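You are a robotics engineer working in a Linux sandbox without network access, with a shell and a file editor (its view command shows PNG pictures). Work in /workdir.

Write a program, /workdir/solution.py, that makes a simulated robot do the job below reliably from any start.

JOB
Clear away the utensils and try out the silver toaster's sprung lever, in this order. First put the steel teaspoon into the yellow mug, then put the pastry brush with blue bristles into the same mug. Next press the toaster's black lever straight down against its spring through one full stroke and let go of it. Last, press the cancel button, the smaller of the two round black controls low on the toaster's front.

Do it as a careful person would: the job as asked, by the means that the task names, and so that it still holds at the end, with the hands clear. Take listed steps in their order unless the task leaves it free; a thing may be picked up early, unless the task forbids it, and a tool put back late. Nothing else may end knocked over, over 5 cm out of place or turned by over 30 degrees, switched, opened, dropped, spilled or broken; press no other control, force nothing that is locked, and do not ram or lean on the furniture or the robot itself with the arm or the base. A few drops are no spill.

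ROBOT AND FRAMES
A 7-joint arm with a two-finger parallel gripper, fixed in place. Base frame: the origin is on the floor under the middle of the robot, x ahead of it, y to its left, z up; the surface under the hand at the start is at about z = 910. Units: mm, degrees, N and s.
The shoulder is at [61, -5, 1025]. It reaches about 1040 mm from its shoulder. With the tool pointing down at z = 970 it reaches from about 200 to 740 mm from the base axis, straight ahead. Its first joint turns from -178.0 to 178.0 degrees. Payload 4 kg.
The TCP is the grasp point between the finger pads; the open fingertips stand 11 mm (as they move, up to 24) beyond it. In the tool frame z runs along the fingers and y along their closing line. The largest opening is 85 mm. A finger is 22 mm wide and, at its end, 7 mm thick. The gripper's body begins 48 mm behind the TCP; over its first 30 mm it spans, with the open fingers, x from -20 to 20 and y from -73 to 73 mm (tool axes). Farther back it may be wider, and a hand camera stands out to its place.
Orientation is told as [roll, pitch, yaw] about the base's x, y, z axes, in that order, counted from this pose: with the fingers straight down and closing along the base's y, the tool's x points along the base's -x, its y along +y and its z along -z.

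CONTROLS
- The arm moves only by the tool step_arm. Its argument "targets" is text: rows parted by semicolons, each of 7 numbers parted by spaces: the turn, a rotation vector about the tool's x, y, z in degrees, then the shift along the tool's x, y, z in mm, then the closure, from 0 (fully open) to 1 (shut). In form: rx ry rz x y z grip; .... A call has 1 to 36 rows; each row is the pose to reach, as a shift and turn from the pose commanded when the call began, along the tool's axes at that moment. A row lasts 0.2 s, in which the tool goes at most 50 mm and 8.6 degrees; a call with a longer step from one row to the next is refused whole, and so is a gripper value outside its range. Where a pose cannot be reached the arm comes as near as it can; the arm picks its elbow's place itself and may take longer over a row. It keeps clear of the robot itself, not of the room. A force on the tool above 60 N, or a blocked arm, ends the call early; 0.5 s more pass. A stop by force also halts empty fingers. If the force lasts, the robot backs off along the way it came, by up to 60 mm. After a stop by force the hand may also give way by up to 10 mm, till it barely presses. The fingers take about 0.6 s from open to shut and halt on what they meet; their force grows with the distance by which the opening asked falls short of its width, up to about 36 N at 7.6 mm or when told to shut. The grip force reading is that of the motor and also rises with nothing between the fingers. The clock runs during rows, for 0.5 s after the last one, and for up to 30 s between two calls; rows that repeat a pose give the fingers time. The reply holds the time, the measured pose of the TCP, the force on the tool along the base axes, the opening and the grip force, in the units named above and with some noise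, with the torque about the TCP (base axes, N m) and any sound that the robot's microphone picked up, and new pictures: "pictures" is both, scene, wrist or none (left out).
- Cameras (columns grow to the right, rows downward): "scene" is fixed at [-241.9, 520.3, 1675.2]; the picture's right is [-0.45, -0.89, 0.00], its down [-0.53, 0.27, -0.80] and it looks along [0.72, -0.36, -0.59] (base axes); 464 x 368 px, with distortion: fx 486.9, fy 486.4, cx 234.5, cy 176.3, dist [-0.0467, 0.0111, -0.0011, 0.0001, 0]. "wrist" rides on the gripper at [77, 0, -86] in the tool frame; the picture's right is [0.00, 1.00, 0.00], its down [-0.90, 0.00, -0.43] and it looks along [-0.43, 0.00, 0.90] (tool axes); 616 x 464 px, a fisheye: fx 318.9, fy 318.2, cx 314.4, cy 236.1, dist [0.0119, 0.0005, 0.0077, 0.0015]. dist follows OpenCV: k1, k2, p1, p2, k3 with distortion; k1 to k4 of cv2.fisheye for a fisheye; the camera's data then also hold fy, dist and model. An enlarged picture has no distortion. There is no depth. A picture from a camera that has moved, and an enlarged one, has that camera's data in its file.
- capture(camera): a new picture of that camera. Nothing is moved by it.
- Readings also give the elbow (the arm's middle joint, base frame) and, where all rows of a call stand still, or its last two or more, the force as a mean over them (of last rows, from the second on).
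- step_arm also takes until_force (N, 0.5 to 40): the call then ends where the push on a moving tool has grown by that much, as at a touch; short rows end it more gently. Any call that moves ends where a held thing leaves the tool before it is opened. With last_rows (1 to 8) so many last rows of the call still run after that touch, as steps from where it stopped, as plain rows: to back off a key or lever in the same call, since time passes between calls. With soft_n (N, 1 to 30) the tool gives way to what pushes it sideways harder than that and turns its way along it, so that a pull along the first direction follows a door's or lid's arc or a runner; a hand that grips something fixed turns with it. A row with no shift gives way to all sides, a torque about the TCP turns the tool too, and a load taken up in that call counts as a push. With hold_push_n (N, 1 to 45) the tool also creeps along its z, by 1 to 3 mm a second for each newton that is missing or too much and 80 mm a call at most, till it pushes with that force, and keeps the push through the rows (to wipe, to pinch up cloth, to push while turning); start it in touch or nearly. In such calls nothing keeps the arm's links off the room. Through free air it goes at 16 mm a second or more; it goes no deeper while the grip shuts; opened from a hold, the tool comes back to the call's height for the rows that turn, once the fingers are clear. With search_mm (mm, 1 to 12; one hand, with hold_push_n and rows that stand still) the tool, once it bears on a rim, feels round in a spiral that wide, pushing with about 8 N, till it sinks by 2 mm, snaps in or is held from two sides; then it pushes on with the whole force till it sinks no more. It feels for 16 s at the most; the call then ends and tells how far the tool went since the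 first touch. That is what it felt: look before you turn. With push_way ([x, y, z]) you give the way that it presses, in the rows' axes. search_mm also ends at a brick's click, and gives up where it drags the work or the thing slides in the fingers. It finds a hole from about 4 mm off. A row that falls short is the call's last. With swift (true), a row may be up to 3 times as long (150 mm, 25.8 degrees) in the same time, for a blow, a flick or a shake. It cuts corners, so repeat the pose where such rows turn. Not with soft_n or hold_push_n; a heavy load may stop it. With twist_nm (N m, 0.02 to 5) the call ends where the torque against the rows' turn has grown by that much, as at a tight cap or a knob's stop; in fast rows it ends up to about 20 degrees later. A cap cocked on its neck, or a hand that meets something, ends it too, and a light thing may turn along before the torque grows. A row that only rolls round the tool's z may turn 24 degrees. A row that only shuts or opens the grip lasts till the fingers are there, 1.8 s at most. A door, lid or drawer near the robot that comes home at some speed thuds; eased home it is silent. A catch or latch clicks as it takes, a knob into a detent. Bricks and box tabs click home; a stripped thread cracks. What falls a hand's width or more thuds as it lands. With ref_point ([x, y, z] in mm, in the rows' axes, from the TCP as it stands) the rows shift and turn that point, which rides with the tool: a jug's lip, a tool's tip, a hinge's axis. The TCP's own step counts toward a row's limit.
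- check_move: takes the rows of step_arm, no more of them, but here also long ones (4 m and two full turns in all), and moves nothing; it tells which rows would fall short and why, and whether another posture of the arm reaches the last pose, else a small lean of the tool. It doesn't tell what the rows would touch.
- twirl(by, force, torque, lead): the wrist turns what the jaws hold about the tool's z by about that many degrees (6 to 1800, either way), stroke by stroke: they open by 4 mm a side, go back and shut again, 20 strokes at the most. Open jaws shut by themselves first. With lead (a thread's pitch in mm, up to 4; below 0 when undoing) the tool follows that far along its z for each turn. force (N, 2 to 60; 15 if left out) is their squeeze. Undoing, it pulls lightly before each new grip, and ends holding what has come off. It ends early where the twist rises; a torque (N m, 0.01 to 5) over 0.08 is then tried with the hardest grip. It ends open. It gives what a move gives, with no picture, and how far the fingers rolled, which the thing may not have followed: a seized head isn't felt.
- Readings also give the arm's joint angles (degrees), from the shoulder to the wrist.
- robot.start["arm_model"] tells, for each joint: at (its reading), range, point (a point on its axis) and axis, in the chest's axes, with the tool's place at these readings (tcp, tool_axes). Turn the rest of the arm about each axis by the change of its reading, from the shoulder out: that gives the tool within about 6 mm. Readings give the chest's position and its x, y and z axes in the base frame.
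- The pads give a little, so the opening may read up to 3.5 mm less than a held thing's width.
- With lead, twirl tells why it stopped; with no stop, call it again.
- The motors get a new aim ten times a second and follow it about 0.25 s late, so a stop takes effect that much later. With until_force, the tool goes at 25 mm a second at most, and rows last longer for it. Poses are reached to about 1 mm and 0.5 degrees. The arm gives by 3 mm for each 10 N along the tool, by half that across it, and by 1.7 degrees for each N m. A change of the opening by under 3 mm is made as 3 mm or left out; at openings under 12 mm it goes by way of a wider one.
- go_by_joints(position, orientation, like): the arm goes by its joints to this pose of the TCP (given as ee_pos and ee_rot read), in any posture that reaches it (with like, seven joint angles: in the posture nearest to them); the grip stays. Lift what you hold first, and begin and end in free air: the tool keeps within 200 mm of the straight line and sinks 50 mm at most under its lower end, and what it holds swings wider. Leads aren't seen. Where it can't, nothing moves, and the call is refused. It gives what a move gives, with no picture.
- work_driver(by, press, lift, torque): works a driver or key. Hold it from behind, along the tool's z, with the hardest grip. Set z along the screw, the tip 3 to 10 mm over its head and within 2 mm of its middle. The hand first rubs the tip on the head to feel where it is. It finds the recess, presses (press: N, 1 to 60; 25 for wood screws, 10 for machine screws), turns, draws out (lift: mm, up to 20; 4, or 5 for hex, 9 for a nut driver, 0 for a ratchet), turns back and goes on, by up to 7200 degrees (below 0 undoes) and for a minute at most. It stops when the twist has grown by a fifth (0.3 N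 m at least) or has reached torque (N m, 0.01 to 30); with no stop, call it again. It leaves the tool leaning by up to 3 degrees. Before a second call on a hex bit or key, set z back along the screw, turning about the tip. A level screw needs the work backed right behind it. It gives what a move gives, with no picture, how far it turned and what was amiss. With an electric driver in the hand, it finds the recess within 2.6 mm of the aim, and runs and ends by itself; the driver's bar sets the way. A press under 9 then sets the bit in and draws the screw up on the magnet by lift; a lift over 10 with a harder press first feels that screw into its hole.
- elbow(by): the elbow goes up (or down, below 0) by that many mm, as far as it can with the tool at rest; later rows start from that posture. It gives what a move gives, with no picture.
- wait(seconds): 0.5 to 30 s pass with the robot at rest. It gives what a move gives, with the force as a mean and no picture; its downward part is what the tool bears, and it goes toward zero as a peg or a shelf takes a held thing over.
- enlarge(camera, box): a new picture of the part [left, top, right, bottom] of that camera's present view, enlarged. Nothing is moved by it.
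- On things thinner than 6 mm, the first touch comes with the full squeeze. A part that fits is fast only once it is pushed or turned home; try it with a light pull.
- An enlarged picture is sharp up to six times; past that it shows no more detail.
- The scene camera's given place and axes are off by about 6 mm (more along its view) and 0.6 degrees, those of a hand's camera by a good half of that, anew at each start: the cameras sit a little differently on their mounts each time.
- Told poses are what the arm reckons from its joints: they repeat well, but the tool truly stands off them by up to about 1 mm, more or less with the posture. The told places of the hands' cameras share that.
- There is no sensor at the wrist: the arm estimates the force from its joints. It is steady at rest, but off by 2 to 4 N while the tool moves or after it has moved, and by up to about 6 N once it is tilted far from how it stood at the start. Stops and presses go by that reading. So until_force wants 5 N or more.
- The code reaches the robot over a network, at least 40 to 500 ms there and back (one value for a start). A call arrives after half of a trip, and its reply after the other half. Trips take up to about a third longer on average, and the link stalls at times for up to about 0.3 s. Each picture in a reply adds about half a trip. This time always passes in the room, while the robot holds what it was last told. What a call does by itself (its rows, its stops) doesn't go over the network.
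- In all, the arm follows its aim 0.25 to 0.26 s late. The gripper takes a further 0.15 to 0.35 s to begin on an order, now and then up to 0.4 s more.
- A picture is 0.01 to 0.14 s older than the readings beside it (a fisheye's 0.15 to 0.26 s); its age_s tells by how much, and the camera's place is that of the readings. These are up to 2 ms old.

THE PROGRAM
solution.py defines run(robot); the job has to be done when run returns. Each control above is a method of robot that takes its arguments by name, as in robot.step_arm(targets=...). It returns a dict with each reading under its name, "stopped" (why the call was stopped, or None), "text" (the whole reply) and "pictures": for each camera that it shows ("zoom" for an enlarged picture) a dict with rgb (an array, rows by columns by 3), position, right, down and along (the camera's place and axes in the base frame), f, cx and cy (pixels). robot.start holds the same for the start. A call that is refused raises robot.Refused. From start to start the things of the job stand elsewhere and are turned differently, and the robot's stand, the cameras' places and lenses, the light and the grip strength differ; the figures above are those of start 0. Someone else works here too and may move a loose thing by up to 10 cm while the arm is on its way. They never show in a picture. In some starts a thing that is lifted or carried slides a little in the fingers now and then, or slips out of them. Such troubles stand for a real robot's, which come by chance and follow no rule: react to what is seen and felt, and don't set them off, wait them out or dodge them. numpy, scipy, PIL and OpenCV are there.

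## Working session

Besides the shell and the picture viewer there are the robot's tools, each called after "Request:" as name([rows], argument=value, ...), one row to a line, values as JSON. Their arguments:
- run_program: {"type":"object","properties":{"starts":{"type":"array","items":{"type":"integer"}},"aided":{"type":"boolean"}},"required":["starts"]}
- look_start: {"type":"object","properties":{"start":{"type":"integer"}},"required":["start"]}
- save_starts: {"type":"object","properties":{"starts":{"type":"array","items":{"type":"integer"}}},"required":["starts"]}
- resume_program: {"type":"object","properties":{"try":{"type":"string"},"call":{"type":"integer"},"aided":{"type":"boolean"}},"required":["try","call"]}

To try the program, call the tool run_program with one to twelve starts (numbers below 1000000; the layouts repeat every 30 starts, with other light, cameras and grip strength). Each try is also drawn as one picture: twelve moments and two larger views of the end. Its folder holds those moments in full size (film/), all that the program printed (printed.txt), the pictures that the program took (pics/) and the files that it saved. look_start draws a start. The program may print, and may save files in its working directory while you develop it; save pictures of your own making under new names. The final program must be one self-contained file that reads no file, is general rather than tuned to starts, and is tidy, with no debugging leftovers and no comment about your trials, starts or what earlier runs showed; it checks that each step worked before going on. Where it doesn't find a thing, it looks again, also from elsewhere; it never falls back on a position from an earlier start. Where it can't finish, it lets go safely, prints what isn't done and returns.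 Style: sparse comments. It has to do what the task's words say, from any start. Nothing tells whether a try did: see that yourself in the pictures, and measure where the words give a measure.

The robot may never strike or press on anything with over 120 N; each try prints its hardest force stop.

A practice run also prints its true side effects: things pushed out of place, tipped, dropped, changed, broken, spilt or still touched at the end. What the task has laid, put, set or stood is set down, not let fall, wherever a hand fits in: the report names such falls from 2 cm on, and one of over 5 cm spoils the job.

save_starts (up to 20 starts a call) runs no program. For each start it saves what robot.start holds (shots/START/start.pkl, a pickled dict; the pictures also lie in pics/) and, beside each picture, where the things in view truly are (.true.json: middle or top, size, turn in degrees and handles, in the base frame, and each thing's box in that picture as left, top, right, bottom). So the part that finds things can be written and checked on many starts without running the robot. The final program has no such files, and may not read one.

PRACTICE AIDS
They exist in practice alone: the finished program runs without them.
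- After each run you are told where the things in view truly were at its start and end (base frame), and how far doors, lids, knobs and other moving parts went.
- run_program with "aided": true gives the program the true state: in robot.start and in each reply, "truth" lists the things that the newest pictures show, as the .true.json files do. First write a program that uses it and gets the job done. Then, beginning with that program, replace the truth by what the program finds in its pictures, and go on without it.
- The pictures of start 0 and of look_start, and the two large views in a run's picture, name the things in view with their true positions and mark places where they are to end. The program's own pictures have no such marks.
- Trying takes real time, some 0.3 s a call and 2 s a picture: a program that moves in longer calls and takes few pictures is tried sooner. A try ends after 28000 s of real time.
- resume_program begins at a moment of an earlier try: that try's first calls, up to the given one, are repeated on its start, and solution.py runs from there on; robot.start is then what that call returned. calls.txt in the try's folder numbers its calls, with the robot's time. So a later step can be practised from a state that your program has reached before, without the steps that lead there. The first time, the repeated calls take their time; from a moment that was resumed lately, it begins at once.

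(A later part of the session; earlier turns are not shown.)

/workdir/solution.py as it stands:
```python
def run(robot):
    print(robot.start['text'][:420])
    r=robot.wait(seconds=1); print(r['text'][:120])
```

View /workdir/view/a.png

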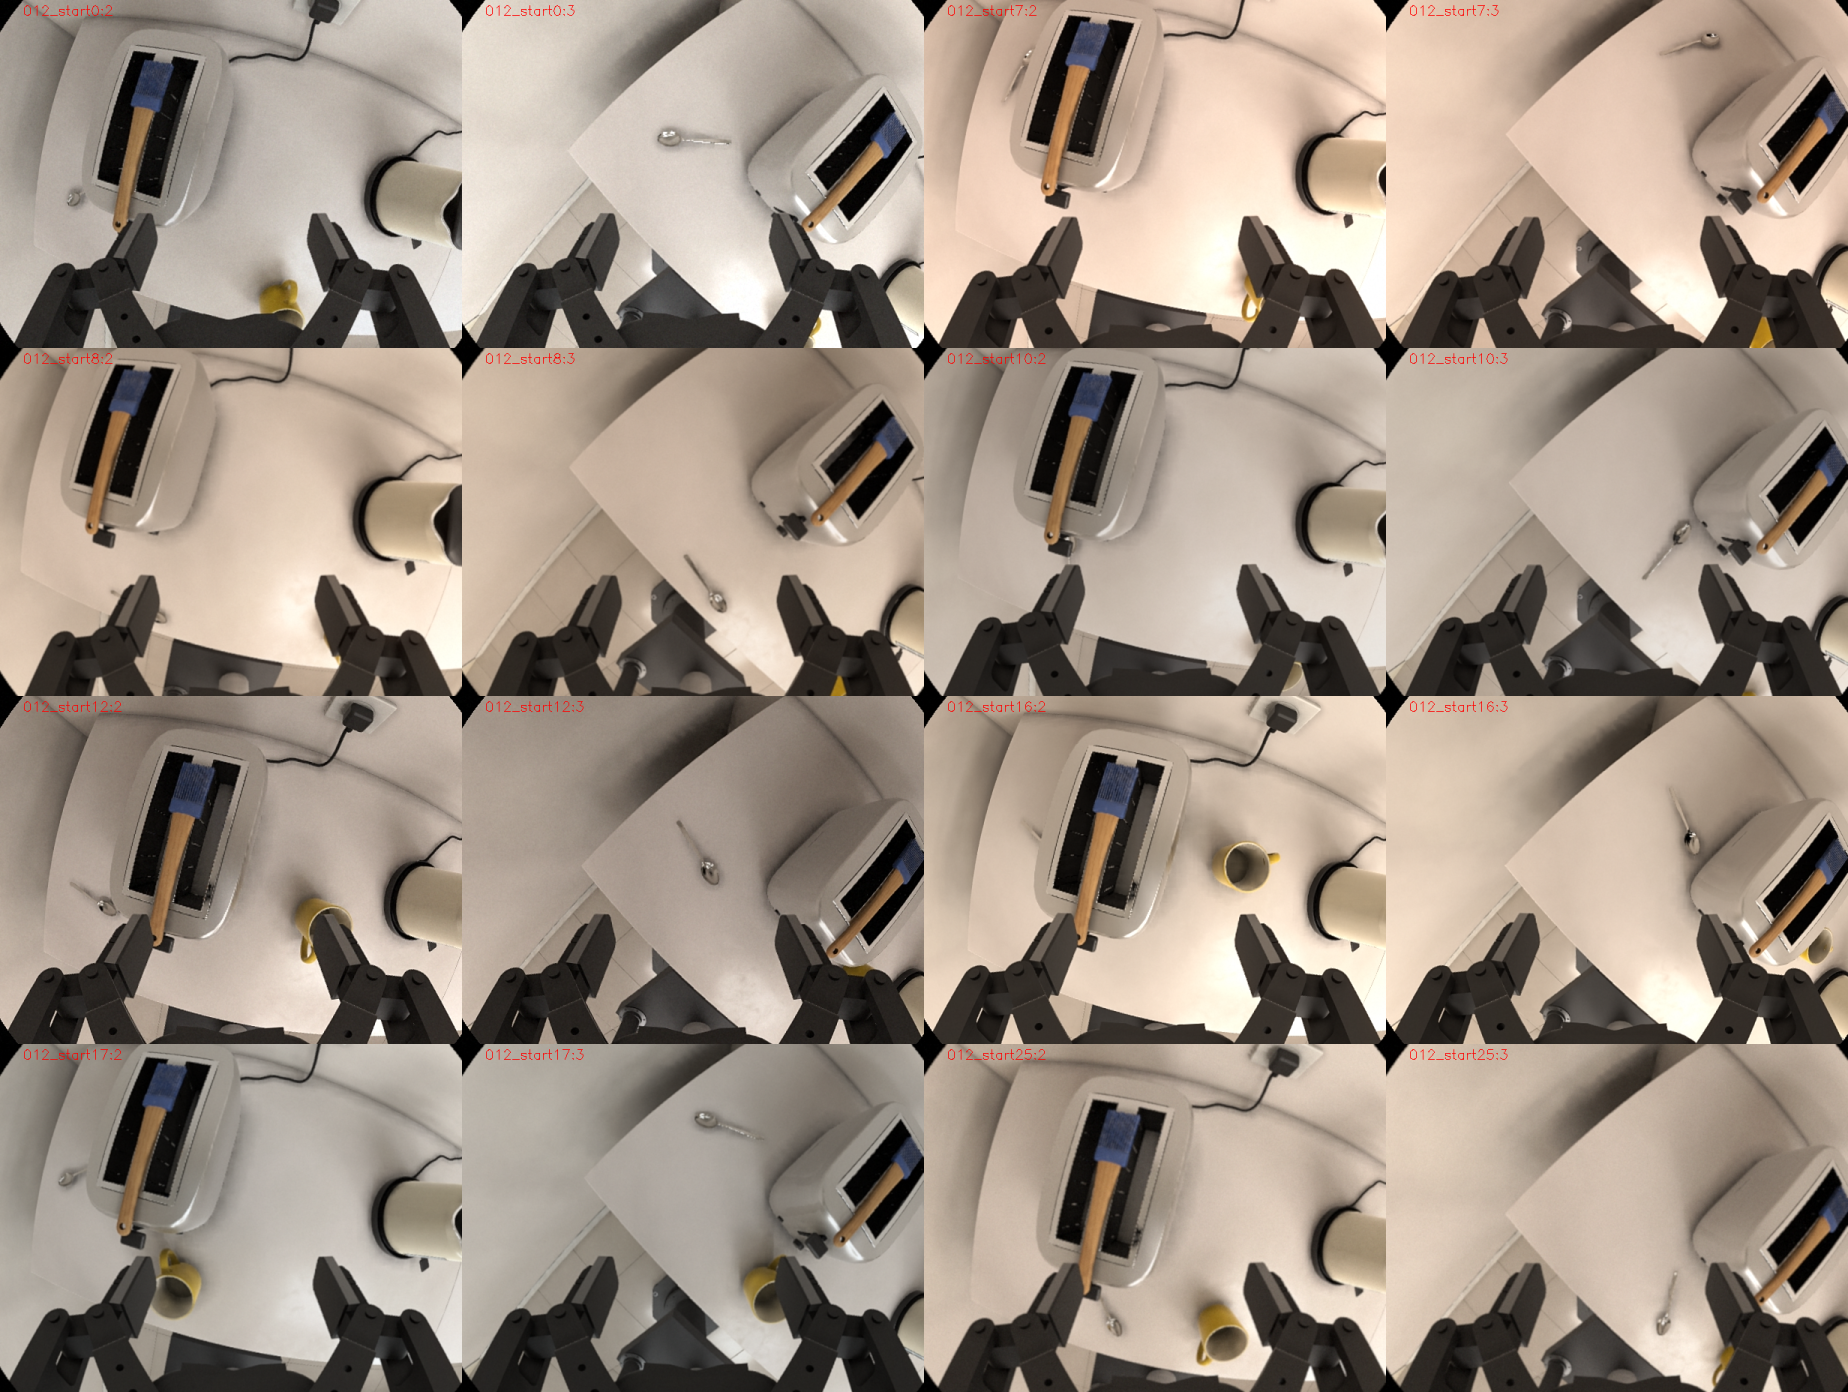

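```bash
cd /workdir/dev; ls; wc -l p*.py; cat mk.sh; cat p1_core.py
```

```text
base.py
dbg.py
exp1.py
exp2.py
exp3.py
geo.py
mk.sh
mont.py
p1_core.py
p2_truth.py
p3_plans.py
p4_job.py
p5_log.py
pics.py
sim.py
vw.py
  592 p1_core.py
   33 p2_truth.py
  204 p3_plans.py
  304 p4_job.py
   68 p5_log.py
    9 pics.py
 1210 total
#!/bin/bash
cd /workdir/dev
case $1 in
 aided) cat p1_core.py p2_truth.py p3_plans.py p4_job.py p5_log.py > ../solution.py;;
 dev) cat p1_core.py p2_sight.py p3_plans.py p4_job.py p5_log.py > ../solution.py;;
 final) cat p1_core.py p2_sight.py p3_plans.py p4_job.py > ../solution.py;;
esac
python -m py_compile ../solution.py; rm -rf ../__pycache__; wc -l ../solution.py
"""Puts a teaspoon and a pastry brush into a mug, then works a toaster's lever and cancel button.

A pose is (x, y, z, heading, tilt, bank): the hand camera's side of the tool faces `heading`,
and the fingers point away from straight down by `tilt` toward that side and `bank` to its left.
"""
from contextlib import suppress
from dataclasses import dataclass
from itertools import product

import cv2
import numpy as np
from scipy import ndimage, optimize
from scipy.spatial.transform import Rotation

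UP = np.array([0.0, 0.0, 1.0])
NOMINAL_COUNTER = 910.0
MAX_OPENING = 85.0
FINGERTIP = 24.0
CAMERA = np.array([77.0, 0.0, -86.0])

MUG_RADIUS, MUG_BORE, MUG_HEIGHT, MUG_FLOOR = 39.0, 35.0, 95.0, 6.0
KETTLE_RADIUS, KETTLE_HEIGHT = 102.0, 245.0

# Toaster frame: x from its middle toward its back, y to the left, z up from the counter.
TOASTER_HALF = np.array([135.0, 85.0])
TOASTER_HEIGHT = 190.0
KNOB = np.array([-149.0, 0.0, 163.0])
KNOB_HALF = np.array([11.0, 16.0, 7.0])
LEVER_STROKE = 76.0
DIAL = np.array([-145.0, -30.0, 38.0])
BUTTON = np.array([-139.0, 30.0, 38.0])


@dataclass(frozen=True)
class Utensil:
    name: str
    length: float
    head_length: float
    head_width: float
    holds: tuple  # from the head's tip to where the handle may be gripped, best first
    handle_height: float
    opening: float
    gripped: tuple  # openings that mean the handle is held


SPOON = Utensil("teaspoon", 140.0, 45.0, 29.0, (112.0, 124.0, 88.0, 66.0), 5.0, 32.0, (2.0, 14.0))
BRUSH = Utensil("pastry brush", 206.0, 58.0, 36.0, (132.0, 114.0, 155.0, 182.0, 85.0), 5.5, 42.0, (6.0, 22.5))


class Failure(Exception):
    """A step of the job cannot be finished."""


class Blocked(Failure):
    """None of the ways to do something is clear and within reach."""


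class Interrupted(Exception):
    """A move ended before its last pose."""


# ---------------------------------------------------------------- geometry

def unit(v):
    return v / np.linalg.norm(v, axis=-1, keepdims=True)


def level(heading):
    a = np.radians(heading)
    return np.stack([np.cos(a), np.sin(a), np.zeros_like(a)], -1)


def bearing(v):
    return np.degrees(np.arctan2(v[1], v[0]))


def wrap(angle):
    return (angle + 180.0) % 360.0 - 180.0


def yaw_matrix(heading):
    return np.column_stack([level(heading), level(heading + 90.0), UP])


def tool_axes(pose):
    pose = np.asarray(pose, float)
    angles = pose[..., [3, 5, 4]].reshape(-1, 3) * [1, 1, -1]
    axes = Rotation.from_euler("ZXY", angles, degrees=True).as_matrix() * [1, -1, -1]
    return axes.reshape(pose.shape[:-1] + (3, 3))


def pose_with(point, target, heading, tilt, bank=0.0):
    """The pose that brings a point of the tool to the target."""
    pose = np.array([0.0, 0.0, 0.0, heading, tilt, bank])
    pose[:3] = target - tool_axes(pose) @ point
    return pose


def shifted(pose, by):
    return pose + np.r_[by, 0.0, 0.0, 0.0]


def subdivide(paths, steps):
    paths = np.asarray(paths, float)
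    share = (np.arange(1, steps + 1) / steps)[:, None]
    between = paths[..., :-1, None, :] * (1 - share) + paths[..., 1:, None, :] * share
    return between.reshape(paths.shape[:-2] + (-1, paths.shape[-1]))


def box_distance(points, half, corner=0.0):
    over = np.abs(points) - (np.asarray(half) - corner)
    return np.linalg.norm(np.maximum(over, 0), axis=-1) + np.minimum(over.max(-1), 0) - corner


def rounded_edge(side, top, radius=0.0):
    side, top = side + radius, top + radius
    return np.hypot(np.maximum(side, 0), np.maximum(top, 0)) + np.minimum(np.maximum(side, top), 0) - radius


def cylinder_distance(points, foot, radius, height):
    side = np.hypot(points[..., 0] - foot[0], points[..., 1] - foot[1]) - radius
    return rounded_edge(side, points[..., 2] - foot[2] - height)


def segment_distance(points, a, b):
    share = np.clip((points - a) @ (b - a) / ((b - a) @ (b - a)), 0, 1)
    return np.linalg.norm(points - a - share[..., None] * (b - a), axis=-1)


def beads(a, b, radius, spacing=1.3):
    """Spheres (x, y, z, radius) along a segment."""
    a, b = np.asarray(a, float), np.asarray(b, float)
    count = int(np.ceil(np.linalg.norm(b - a) / (spacing * radius))) + 1
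    return np.column_stack([np.linspace(a, b, count), np.full(count, radius)])


def fingertip(opening):
    return FINGERTIP - 13.0 * (opening / MAX_OPENING) ** 4


def finger_spheres(opening):
    half, tip = opening / 2, fingertip(opening)
    parts = []
    for side, edge in product((-1, 1), (-1, 1)):
        pad, back = (7.5 * edge, side * (half + 3.5)), (4.0 * edge, side * (half + 7.0))
        parts += [beads((*pad, tip - 3.5), (*pad, tip - 10), 3.5, 2.0),
                  beads((*back, tip - 14), (*back, tip - 32), 7.0)]
    return np.vstack(parts)


def hand_spheres(opening):
    half, tip = opening / 2, fingertip(opening)
    parts = [beads((0, 0, -118), (0, 0, -260), 40, 0.7), [[0, 0, -310, 58]],
             beads((-42, 0, -95), (-42, 0, -110), 19), [[85, 0, -99, 22], [55, 0, -115, 14]],
             beads((60, -32, -152), (60, 32, -152), 21)]
    for side in (-1, 1):
        knuckle = (0, side * (half + 20), tip - 50)
        parts += [[[0, side * (half + 8), tip - 50, 14]],
                  beads(knuckle, (0, side * (54 + 0.12 * opening), -62 - 0.3 * opening), 13),
                  beads((0, side * 22, -68), (0, side * 22, -92), 22)]
        parts += [[[edge * 10, side * (half + 8), tip - 62, 10]] for edge in (-1, 1)]
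    return np.vstack(parts)


@dataclass
class Lie:
    """Where a utensil is: its head's tip and the direction from handle to head."""
    tip: np.ndarray
    axis: np.ndarray

    def back(self, distance):
        return self.tip - distance * self.axis

    def moved_from(self, other, length):
        return max(np.linalg.norm(self.back(d) - other.back(d)) for d in (0.0, length))


@dataclass
class Held:
    """A utensil in the fingers; its lie is in the tool frame."""
    item: Utensil
    lie: Lie
    grip: object

    @property
    def suits_mug(self):
        hold = (self.lie.tip - FINGERTIP * UP) @ self.lie.axis
        return self.lie.axis[0] > 0.3 and self.lie.axis[2] > -0.1 and hold > MUG_HEIGHT + 3

    def spheres(self):
        item, lie = self.item, self.lie
        parts = [beads(lie.back(item.head_length), lie.back(item.length - 6), 6.0, 2.5)]
        for edge in (-1, 1):
            offset = np.array([0.0, edge * (item.head_width / 2 - 6), 0.0])
            parts.append(beads(lie.back(6) + offset, lie.back(item.head_length - 6) + offset, 6.0, 2.5))
        return np.vstack(parts)


class World:
    """What has been found so far, and how far points are from it."""

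    def __init__(self):
        self.counter = NOMINAL_COUNTER
        self.toaster = None
        self.kettle = None
        self.kettle_handle = 0.0
        self.mug = None
        self.mug_handle = 0.0
        self.lever_down = 0.0
        self.edges = {}
        self.lying = {}
        self.in_mug = {}

    def to_toaster(self, points):
        return (points - np.r_[self.toaster[:2], self.counter]) @ yaw_matrix(self.toaster[2])

    def from_toaster(self, points):
        return points @ yaw_matrix(self.toaster[2]).T + np.r_[self.toaster[:2], self.counter]

    def mug_foot(self):
        return np.r_[self.mug, self.counter]

    def inside_counter(self, points):
        gaps = [offset - points @ normal for normal, offset in self.edges.values()]
        return np.min(gaps, 0) if gaps else np.full(points.shape[:-1], 1e3)

    def distance(self, points, ignore=()):
        gaps = [np.full(points.shape[:-1], 1e3)]
        if "counter" not in ignore:
            gaps.append(points[..., 2] - self.counter)
        for name, overhang in (("back", 0.0), ("left", 130.0), ("right", 130.0)):
            if name in self.edges:
                normal, offset = self.edges[name]
                gaps.append(offset + overhang - points @ normal)
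        if self.kettle is not None:
            foot = np.r_[self.kettle, self.counter]
            gaps.append(cylinder_distance(points, foot, KETTLE_RADIUS, KETTLE_HEIGHT))
            handle = (points - foot) @ yaw_matrix(self.kettle_handle)
            gaps.append(box_distance(handle - [100, 0, 120], (55, 25, 120), 20.0))
        if self.toaster is not None:
            local = self.to_toaster(points)
            if "toaster" not in ignore:
                side = box_distance(local[..., :2], TOASTER_HALF, 32.0)
                gaps.append(rounded_edge(side, local[..., 2] - TOASTER_HEIGHT, 12.0))
                gaps.append(np.linalg.norm(local - DIAL - [5, 0, 0], axis=-1) - 15.0)
            if "knob" not in ignore:
                swept = UP * self.lever_down / 2
                gaps.append(box_distance(local - KNOB + swept, KNOB_HALF + swept, 3.0))
        if self.mug is not None and "mug" not in ignore:
            foot = self.mug_foot()
            gaps.append(cylinder_distance(points, foot, MUG_RADIUS, MUG_HEIGHT))
            handle = (points - foot) @ yaw_matrix(self.mug_handle)
            gaps.append(box_distance(handle - [56, 0, 52], (22, 9, 36), 8.0))
            for item, lie in self.in_mug.items():
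                if item.name not in ignore:
                    gaps.append(segment_distance(points - foot, lie.tip, lie.back(item.length)) - 12.0)
        for item, lie in self.lying.items():
            if item.name not in ignore:
                gaps.append(segment_distance(points, lie.tip, lie.back(item.length)) - 10.0)
        return np.min(gaps, 0)

    def clearance(self, poses, spheres, ignore=()):
        poses = np.asarray(poses, float)
        points = poses[..., None, :3] + spheres[:, :3] @ np.swapaxes(tool_axes(poses), -1, -2)
        return (self.distance(points, ignore) - spheres[:, 3]).min(-1)


# ---------------------------------------------------------------- the arm

def measured_axes(reading):
    return Rotation.from_euler("xyz", reading["ee_rot"], degrees=True).as_matrix() * [-1, 1, -1]


class Kinematics:
    """Predicts, for many tool paths at once, how the joints would follow them."""

    def __init__(self, start):
        model = start["arm_model"]
        chest = np.array(start["chest axes"], float)
        self.zero = np.array(model["at"], float)
        self.limit = np.array(model["range"], float)
        self.points = np.array(model["point"]) @ chest + start["chest position"]
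        self.axes = unit(np.array(model["axis"]) @ chest)
        self.cross = np.array([np.cross(np.eye(3), axis) for axis in self.axes])
        self.tcp = np.array(model["tcp"]) @ chest + start["chest position"]
        self.tool = Rotation.from_matrix((np.array(model["tool_axes"]) @ chest).T).as_matrix()

    def forward(self, joints):
        angle = np.radians(joints - self.zero)[..., None, None]
        turns = np.eye(3) + np.sin(angle) * self.cross + (1 - np.cos(angle)) * (self.cross @ self.cross)
        turn, shift = np.tile(np.eye(3), (len(joints), 1, 1)), np.zeros((len(joints), 3))
        points, axes = [], []
        for i in range(7):
            points.append(turn @ self.points[i] + shift)
            axes.append(turn @ self.axes[i])
            turn = turn @ turns[:, i]
            shift = points[-1] - turn @ self.points[i]
        return turn @ self.tcp + shift, turn @ self.tool, np.stack(points, 1), np.stack(axes, 1)

    def room(self, joints):
        return np.minimum(joints - self.limit[:, 0], self.limit[:, 1] - joints)

    def track(self, joints, paths, rounds=3):
        """Joint angles and the remaining miss (mm) at every pose of every path."""
        joints = np.broadcast_to(joints, (len(paths), 7)).astype(float)
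        wanted = tool_axes(paths)
        history, misses = [], []
        for t in range(paths.shape[1]):
            for k in range(rounds + 1):
                tcp, tool, points, axes = self.forward(joints)
                twist = Rotation.from_matrix(wanted[:, t] @ np.swapaxes(tool, 1, 2)).as_rotvec()
                error = np.hstack([(paths[:, t, :3] - tcp) / 300, twist])[..., None]
                if k == rounds:
                    break
                rows = np.concatenate([np.cross(axes, tcp[:, None] - points) / 300, axes], 2)
                jacobian = np.swapaxes(rows, 1, 2)
                inverse = rows @ np.linalg.inv(jacobian @ rows + 1e-3 * np.eye(6))
                crowding = np.clip(1 - self.room(joints) / 25, 0, 1)
                relief = (0.1 * (k == 0) * crowding * np.sign(self.limit.mean(1) - joints))[..., None]
                step = (relief + inverse @ (error - jacobian @ relief))[..., 0]
                step *= 0.35 / np.maximum(np.abs(step).max(1, keepdims=True), 0.35)
                joints = np.clip(joints + np.degrees(step), *self.limit.T)
            history.append(joints)
            misses.append(300 * np.linalg.norm(error[..., 0], axis=1))
        return np.stack(history, 1), np.stack(misses, 1)

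    def elbow_and_wrist(self, joints):
        points = self.forward(joints.reshape(-1, 7))[2].reshape(joints.shape + (3,))
        return points[..., 3, :], points[..., 5, :]

    def swing(self, joints):
        """How far the elbow stands beside the upright plane through shoulder and wrist."""
        elbow, wrist = self.elbow_and_wrist(joints)
        return np.abs(((elbow - self.points[1]) * unit(np.cross(UP, wrist - self.points[1]))).sum(-1))

    def strain(self, joints, misses):
        """Cost per pose for nearing joint limits, a straight wrist, a low elbow or a miss."""
        crowding = np.clip(1 - self.room(joints) / [30, 30, 30, 20, 30, 18, 50], 0, 1)
        straight = np.clip(1 - np.abs(joints[..., 5]) / 30, 0, 1)
        swing = np.clip(self.swing(joints) - 100, 0, None) / 150
        return 4 * (crowding ** 2).sum(-1) + 2 * straight ** 2 + swing ** 2 + np.clip(misses - 3, 0, 40) / 2


class Arm:
    def __init__(self, robot):
        self.robot = robot
        self.reading = robot.start
        self.kinematics = Kinematics(robot.start)
        self.grip = 1 - min(self.width / MAX_OPENING, 1.0)
        self.pose = self.measured_pose(0.0)

    @property
    def position(self):
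        return np.array(self.reading["ee_pos"], float)

    @property
    def joints(self):
        return np.array(self.reading["joint angles"], float)

    @property
    def width(self):
        return self.reading["grip_width"]

    @property
    def force(self):
        return np.array(self.reading.get("mean force", self.reading["contact_force"]), float)

    def measured_pose(self, near_heading):
        turn = Rotation.from_matrix(measured_axes(self.reading) * [1, -1, -1])
        heading, bank, tilt = turn.as_euler("ZXY", degrees=True)
        return np.r_[self.position, near_heading + wrap(heading - near_heading), -tilt, bank]

    def to_base(self, lie):
        axes = measured_axes(self.reading)
        return Lie(self.position + axes @ lie.tip, axes @ lie.axis)

    def rows(self, poses):
        axes = measured_axes(self.reading)
        turns = Rotation.from_matrix(axes.T @ tool_axes(poses)).as_rotvec(degrees=True)
        for before, turn in zip(turns, turns[1:]):
            if np.linalg.norm(turn - before) > 180:
                turn -= 360 * unit(turn)
        table = np.column_stack([turns, (poses[:, :3] - self.position) @ axes, np.full(len(poses), self.grip)])
        return "; ".join(" ".join(f"{value:.3f}" for value in row) for row in table)

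    def steps(self, waypoints, mm, degrees):
        poses, last = [], np.r_[self.position, self.pose[3:]]
        turns = 360 * np.round((last[3] - waypoints[0][3]) / 360)
        for pose in waypoints:
            pose = pose + [0, 0, 0, turns, 0, 0]
            change = pose - last
            turn = np.linalg.norm(change[3:]) * (1.2 if last[5] or pose[5] else 1.0)
            count = int(np.ceil(max(np.linalg.norm(change[:3]) / mm, turn / degrees, 1)))
            poses.append(subdivide([last, pose], count))
            last = pose
        return np.vstack(poses)

    def can_follow(self, waypoints):
        for mm, degrees in ((120, 30), (250, 60)):
            poses = self.steps(waypoints, mm, degrees)
            if len(poses) <= 36:
                break
        with suppress(self.robot.Refused):
            return "would fall short" not in self.robot.check_move(targets=self.rows(poses[:36]))
        return False

    def send(self, poses, **options):
        self.reading = self.robot.step_arm(targets=self.rows(poses), **options)
        turns = Rotation.from_matrix(measured_axes(self.reading).T @ tool_axes(poses)).magnitude()
        misses = np.linalg.norm(poses[:, :3] - self.position, axis=1) + 200 * turns
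        arrived = not self.reading["stopped"] and misses[-1] < 14
        self.pose = poses[-1].copy() if arrived else self.measured_pose(poses[misses.argmin(), 3])
        return arrived

    def move(self, *waypoints, mm=35.0, degrees=6.5):
        poses = self.steps(waypoints, mm, degrees)
        for part in np.array_split(poses, int(np.ceil(len(poses) / 26))):
            if not self.send(part):
                raise Interrupted(self.reading["stopped"] or "the arm fell short")

    def feel(self, pose, newtons, mm):
        """Moves toward the pose until something pushes back; tells whether it did."""
        poses = self.steps([pose], mm, 3.0)
        for part in np.array_split(poses, int(np.ceil(len(poses) / 36))):
            if not self.send(part, until_force=newtons):
                return True
        return False

    def rest(self, rows, **options):
        self.reading = self.robot.step_arm(targets="; ".join([f"0 0 0 0 0 0 {self.grip:.4f}"] * rows), **options)

    def open_to(self, opening):
        grip = 1 - opening / MAX_OPENING
        if grip != self.grip:
            self.grip = grip
            self.rest(4)

    def rise_to(self, height):
        with suppress(Interrupted):
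            self.move(shifted(self.pose, max(height - self.pose[2], 0) * UP))

    def change_posture(self, pose):
        angles = Rotation.from_matrix(tool_axes(pose) * [-1, 1, -1]).as_euler("xyz", degrees=True)
        easy = [float(bearing(pose)), 12, 0, 62, 0, 95, 0]
        with suppress(self.robot.Refused):
            self.reading = self.robot.go_by_joints(position=pose[:3].tolist(), orientation=angles.tolist(), like=easy)
            self.pose = self.measured_pose(pose[3])

    def raise_elbow(self):
        if self.kinematics.swing(self.joints) > 70:
            with suppress(self.robot.Refused):
                self.reading = self.robot.elbow(by=300)


# ---------------------------------------------------------------- routes

PROHIBITIVE = 50.0


@dataclass
class Plan:
    """Poses to pass once the first of them is reached, and how poor a choice they are."""
    poses: list
    cost: float = 0.0
    choice: object = None


def tightness(gap, wanted):
    """Cost of a clearance: none from the wanted one on, prohibitive near contact."""
    return 4 * np.clip(1 - gap / wanted, 0, None) ** 2 + PROHIBITIVE * (gap < 0.2 * wanted)


class Planner:
    def __init__(self, arm, world):
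        self.arm, self.world = arm, world
        self.random = np.random.default_rng(0)

    def effort(self, joints, paths):
        """What each pose of each path asks of the arm, and by how much the tool would miss it."""
        kinematics = self.arm.kinematics
        joints, misses = kinematics.track(joints, paths)
        elbow, wrist = kinematics.elbow_and_wrist(joints)
        forearm = np.stack([elbow, (elbow + wrist) / 2, (elbow + 3 * wrist) / 4], -2)
        gap = self.world.distance(forearm).min(-1) - 60
        return kinematics.strain(joints, misses) + tightness(gap, 60), misses

    def rank(self, plans):
        """Adds what each plan asks of the arm, and sorts by cost."""
        plans = sorted((plan for plan in plans if plan.cost < PROHIBITIVE), key=lambda plan: plan.cost)[:200]
        if not plans:
            return []
        shoulder = self.arm.kinematics.points[1]
        paths = np.array([plan.poses for plan in plans])
        first = paths[:, 0]
        facing = bearing((first[:, :3] - shoulder).T)
        home = np.column_stack([shoulder + 400 * level(facing) + 125 * UP, facing, np.zeros((len(first), 2))])
        seed = np.tile([0.0, 13, 0, 78, 0, 89, 0], (len(first), 1))
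        seed[:, 0] = facing
        best = np.full(len(plans), np.inf)
        offset = wrap(first[:, 3] - facing)
        for turn in (offset, offset - 360 * np.sign(offset)):
            turned = paths.copy()
            turned[..., 3] += (facing + turn - first[:, 3])[:, None]
            lead = subdivide(np.stack([home, turned[:, 0]], 1), 12)
            effort = self.effort(seed, np.concatenate([lead, subdivide(turned, 2)], 1))[0]
            best = np.minimum(best, effort[:, 11:].max(1))
        ranked = [Plan(plan.poses, plan.cost + effort, plan.choice) for plan, effort in zip(plans, best)]
        return sorted((plan for plan in ranked if plan.cost < PROHIBITIVE), key=lambda plan: plan.cost)

    def candidates(self, start, goal, count):
        """Routes of six poses: up, across by two free points, and down."""
        draw, shoulder = self.random, self.arm.kinematics.points[1]
        routes = np.tile(subdivide([start, goal], 3)[[0, 0, 0, 1, 2, 2]], (count, 1, 1))
        routes[:, :2] = start
        outward = routes[:, 2:4, :2] - shoulder[:2]
        radius = np.linalg.norm(outward, axis=-1, keepdims=True)
        widened = np.maximum(radius, draw.uniform(200, 520, (count, 1, 1)))
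        spread = draw.uniform(0, 1, (count, 1)) ** 1.5
        detour = draw.normal(0, 100, (count, 1, 2)) + draw.normal(0, 60, (count, 2, 2))
        routes[1:, 2:4, :2] = (shoulder[:2] + outward * widened / radius + spread[..., None] * detour)[1:]
        low = min(start[2], goal[2])
        height = draw.uniform(low, max(low + 40, self.world.counter + 340), (count, 1))
        height[0] = spread[0] = 0
        routes[:, 2:4, 2] = np.maximum(routes[:, 2:4, 2] - 60 * spread, height)
        for end in (1, 4):
            routes[:, end, 2] += np.maximum(height[:, 0] - routes[:, end, 2], 0) * draw.uniform(0, 1.5, count).clip(0, 1)
        share = np.sort(np.clip([1 / 3, 2 / 3] + spread * draw.normal(0, 0.3, (count, 2)), 0, 1))
        routes[:, 2:4, 3] = start[3] + share * (goal[3] - start[3])
        upright = routes[:, 2:4, 4] * draw.uniform(0, 1, (count, 1))
        routes[:, 2:4, 4] += spread * (draw.normal(0, 15, (count, 1)) - upright)
        return routes

    def route_cost(self, routes, spheres, load):
        world = self.world
        poses = np.concatenate([routes[:, :1], subdivide(routes, 6)], 1)
        gap = world.clearance(poses, spheres)
        strides = np.linalg.norm(np.diff(poses, axis=1, prepend=poses[:, :1]) * [1, 1, 1, 2, 2, 2], axis=2)
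        travel = np.cumsum(strides, 1)
        # Near either end no more room is asked for than that end itself has.
        wanted = np.minimum(gap[:, :1] + 0.2 * travel, gap[:, -1:] + 0.2 * (travel[:, -1:] - travel))
        shortfall = (np.minimum(wanted, 45.0) - gap).clip(0)
        intrusion = (np.minimum(wanted - 3, 14.0) - gap).clip(0).max(1)
        lowest = poses[..., :3] + tool_axes(poses) @ (FINGERTIP * UP if load is None else load)
        height = lowest[..., 2] - world.counter
        risk = np.ones_like(height)
        if world.mug is not None:
            beside_mug = np.linalg.norm(lowest[..., :2] - world.mug, axis=-1) < 200
            risk += 3.0 * beside_mug * (height < MUG_HEIGHT + 25 + 50 * len(world.in_mug))
        if load is not None:
            risk += height / 100 + 3 * np.clip(1 - world.inside_counter(lowest) / 130, 0, 3)
            risk += 2.0 * (box_distance(world.to_toaster(lowest)[..., :2], TOASTER_HALF) < 40)
        return (risk * strides).sum(1) / 600 + (shortfall.max(1) / 15) ** 2 + PROHIBITIVE * (intrusion > 0)

    def routes(self, plan, spheres, load, rounds):
        """Clear routes through the plan that the joints should manage, best first, with their costs."""
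        start, poses = self.arm.pose, np.array(plan.poses)
        turn = wrap(poses[0, 3] - start[3])
        changes = [c for c in (turn, turn - 360 * np.sign(turn)) if abs(self.arm.joints[6] + c) < 300] or [turn]
        goals = [np.r_[poses[0, :3], start[3] + change, poses[0, 4:]] for change in changes]
        fresh = np.vstack([self.candidates(start, goal, 40 * rounds) for goal in goals])
        best = []
        for _ in range(rounds):
            cost = self.route_cost(fresh, spheres, load)
            keep = np.argsort(cost)[:60]
            paths = np.concatenate([fresh[keep], fresh[keep, -1:] + poses[1:] - poses[0]], 1)
            effort, misses = self.effort(self.arm.joints, subdivide(paths, 4))
            cost = cost[keep] + 0.5 * effort[:, 4:].max(1) + effort[:, 19:].max(1) + PROHIBITIVE * (misses.max(1) > 20)
            best = sorted(best + list(zip(cost, paths)), key=lambda option: option[0])[:6]
            fresh = np.repeat([path[:6] for _, path in best], 12, 0)
            jitter = self.random.normal(0, 1, fresh.shape) * [35, 35, 30, 14, 9, 0]
            fresh[:, 1:5] += (jitter * self.random.uniform(0, 1, (len(fresh), 6, 1)) ** 2)[:, 1:5]
        return [option for option in best if option[0] < PROHIBITIVE]

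    def reach(self, plans, held=None):
        """Takes the arm to the first pose of the best plan that it can carry out; None if there is none."""
        arm = self.arm
        spheres = np.vstack([hand_spheres(arm.width), finger_spheres(arm.width)[::2]])
        load, speed = None, dict(mm=35.0, degrees=6.5)
        if held is not None:
            spheres = np.vstack([spheres, held.spheres()])
            load, speed = held.lie.back(held.item.length / 2), dict(mm=22.0, degrees=5.0)
        ranked = self.rank(plans)
        if ranked:
            arm.raise_elbow()
        for rounds, group in ((2, ranked[:2]), (3, ranked[2:6]), (6, ranked[:16:3])):
            options = [(plan.cost + 0.5 * cost, path, plan)
                       for plan in group for cost, path in self.routes(plan, spheres, load, rounds)[:3]]
            for _, path, plan in sorted(options, key=lambda option: option[0]):
                if arm.can_follow(path[1:]):
                    arm.move(*path[1:6], **speed)
                    return Plan(list(path[5:]), plan.cost, plan.choice)
        return None
```

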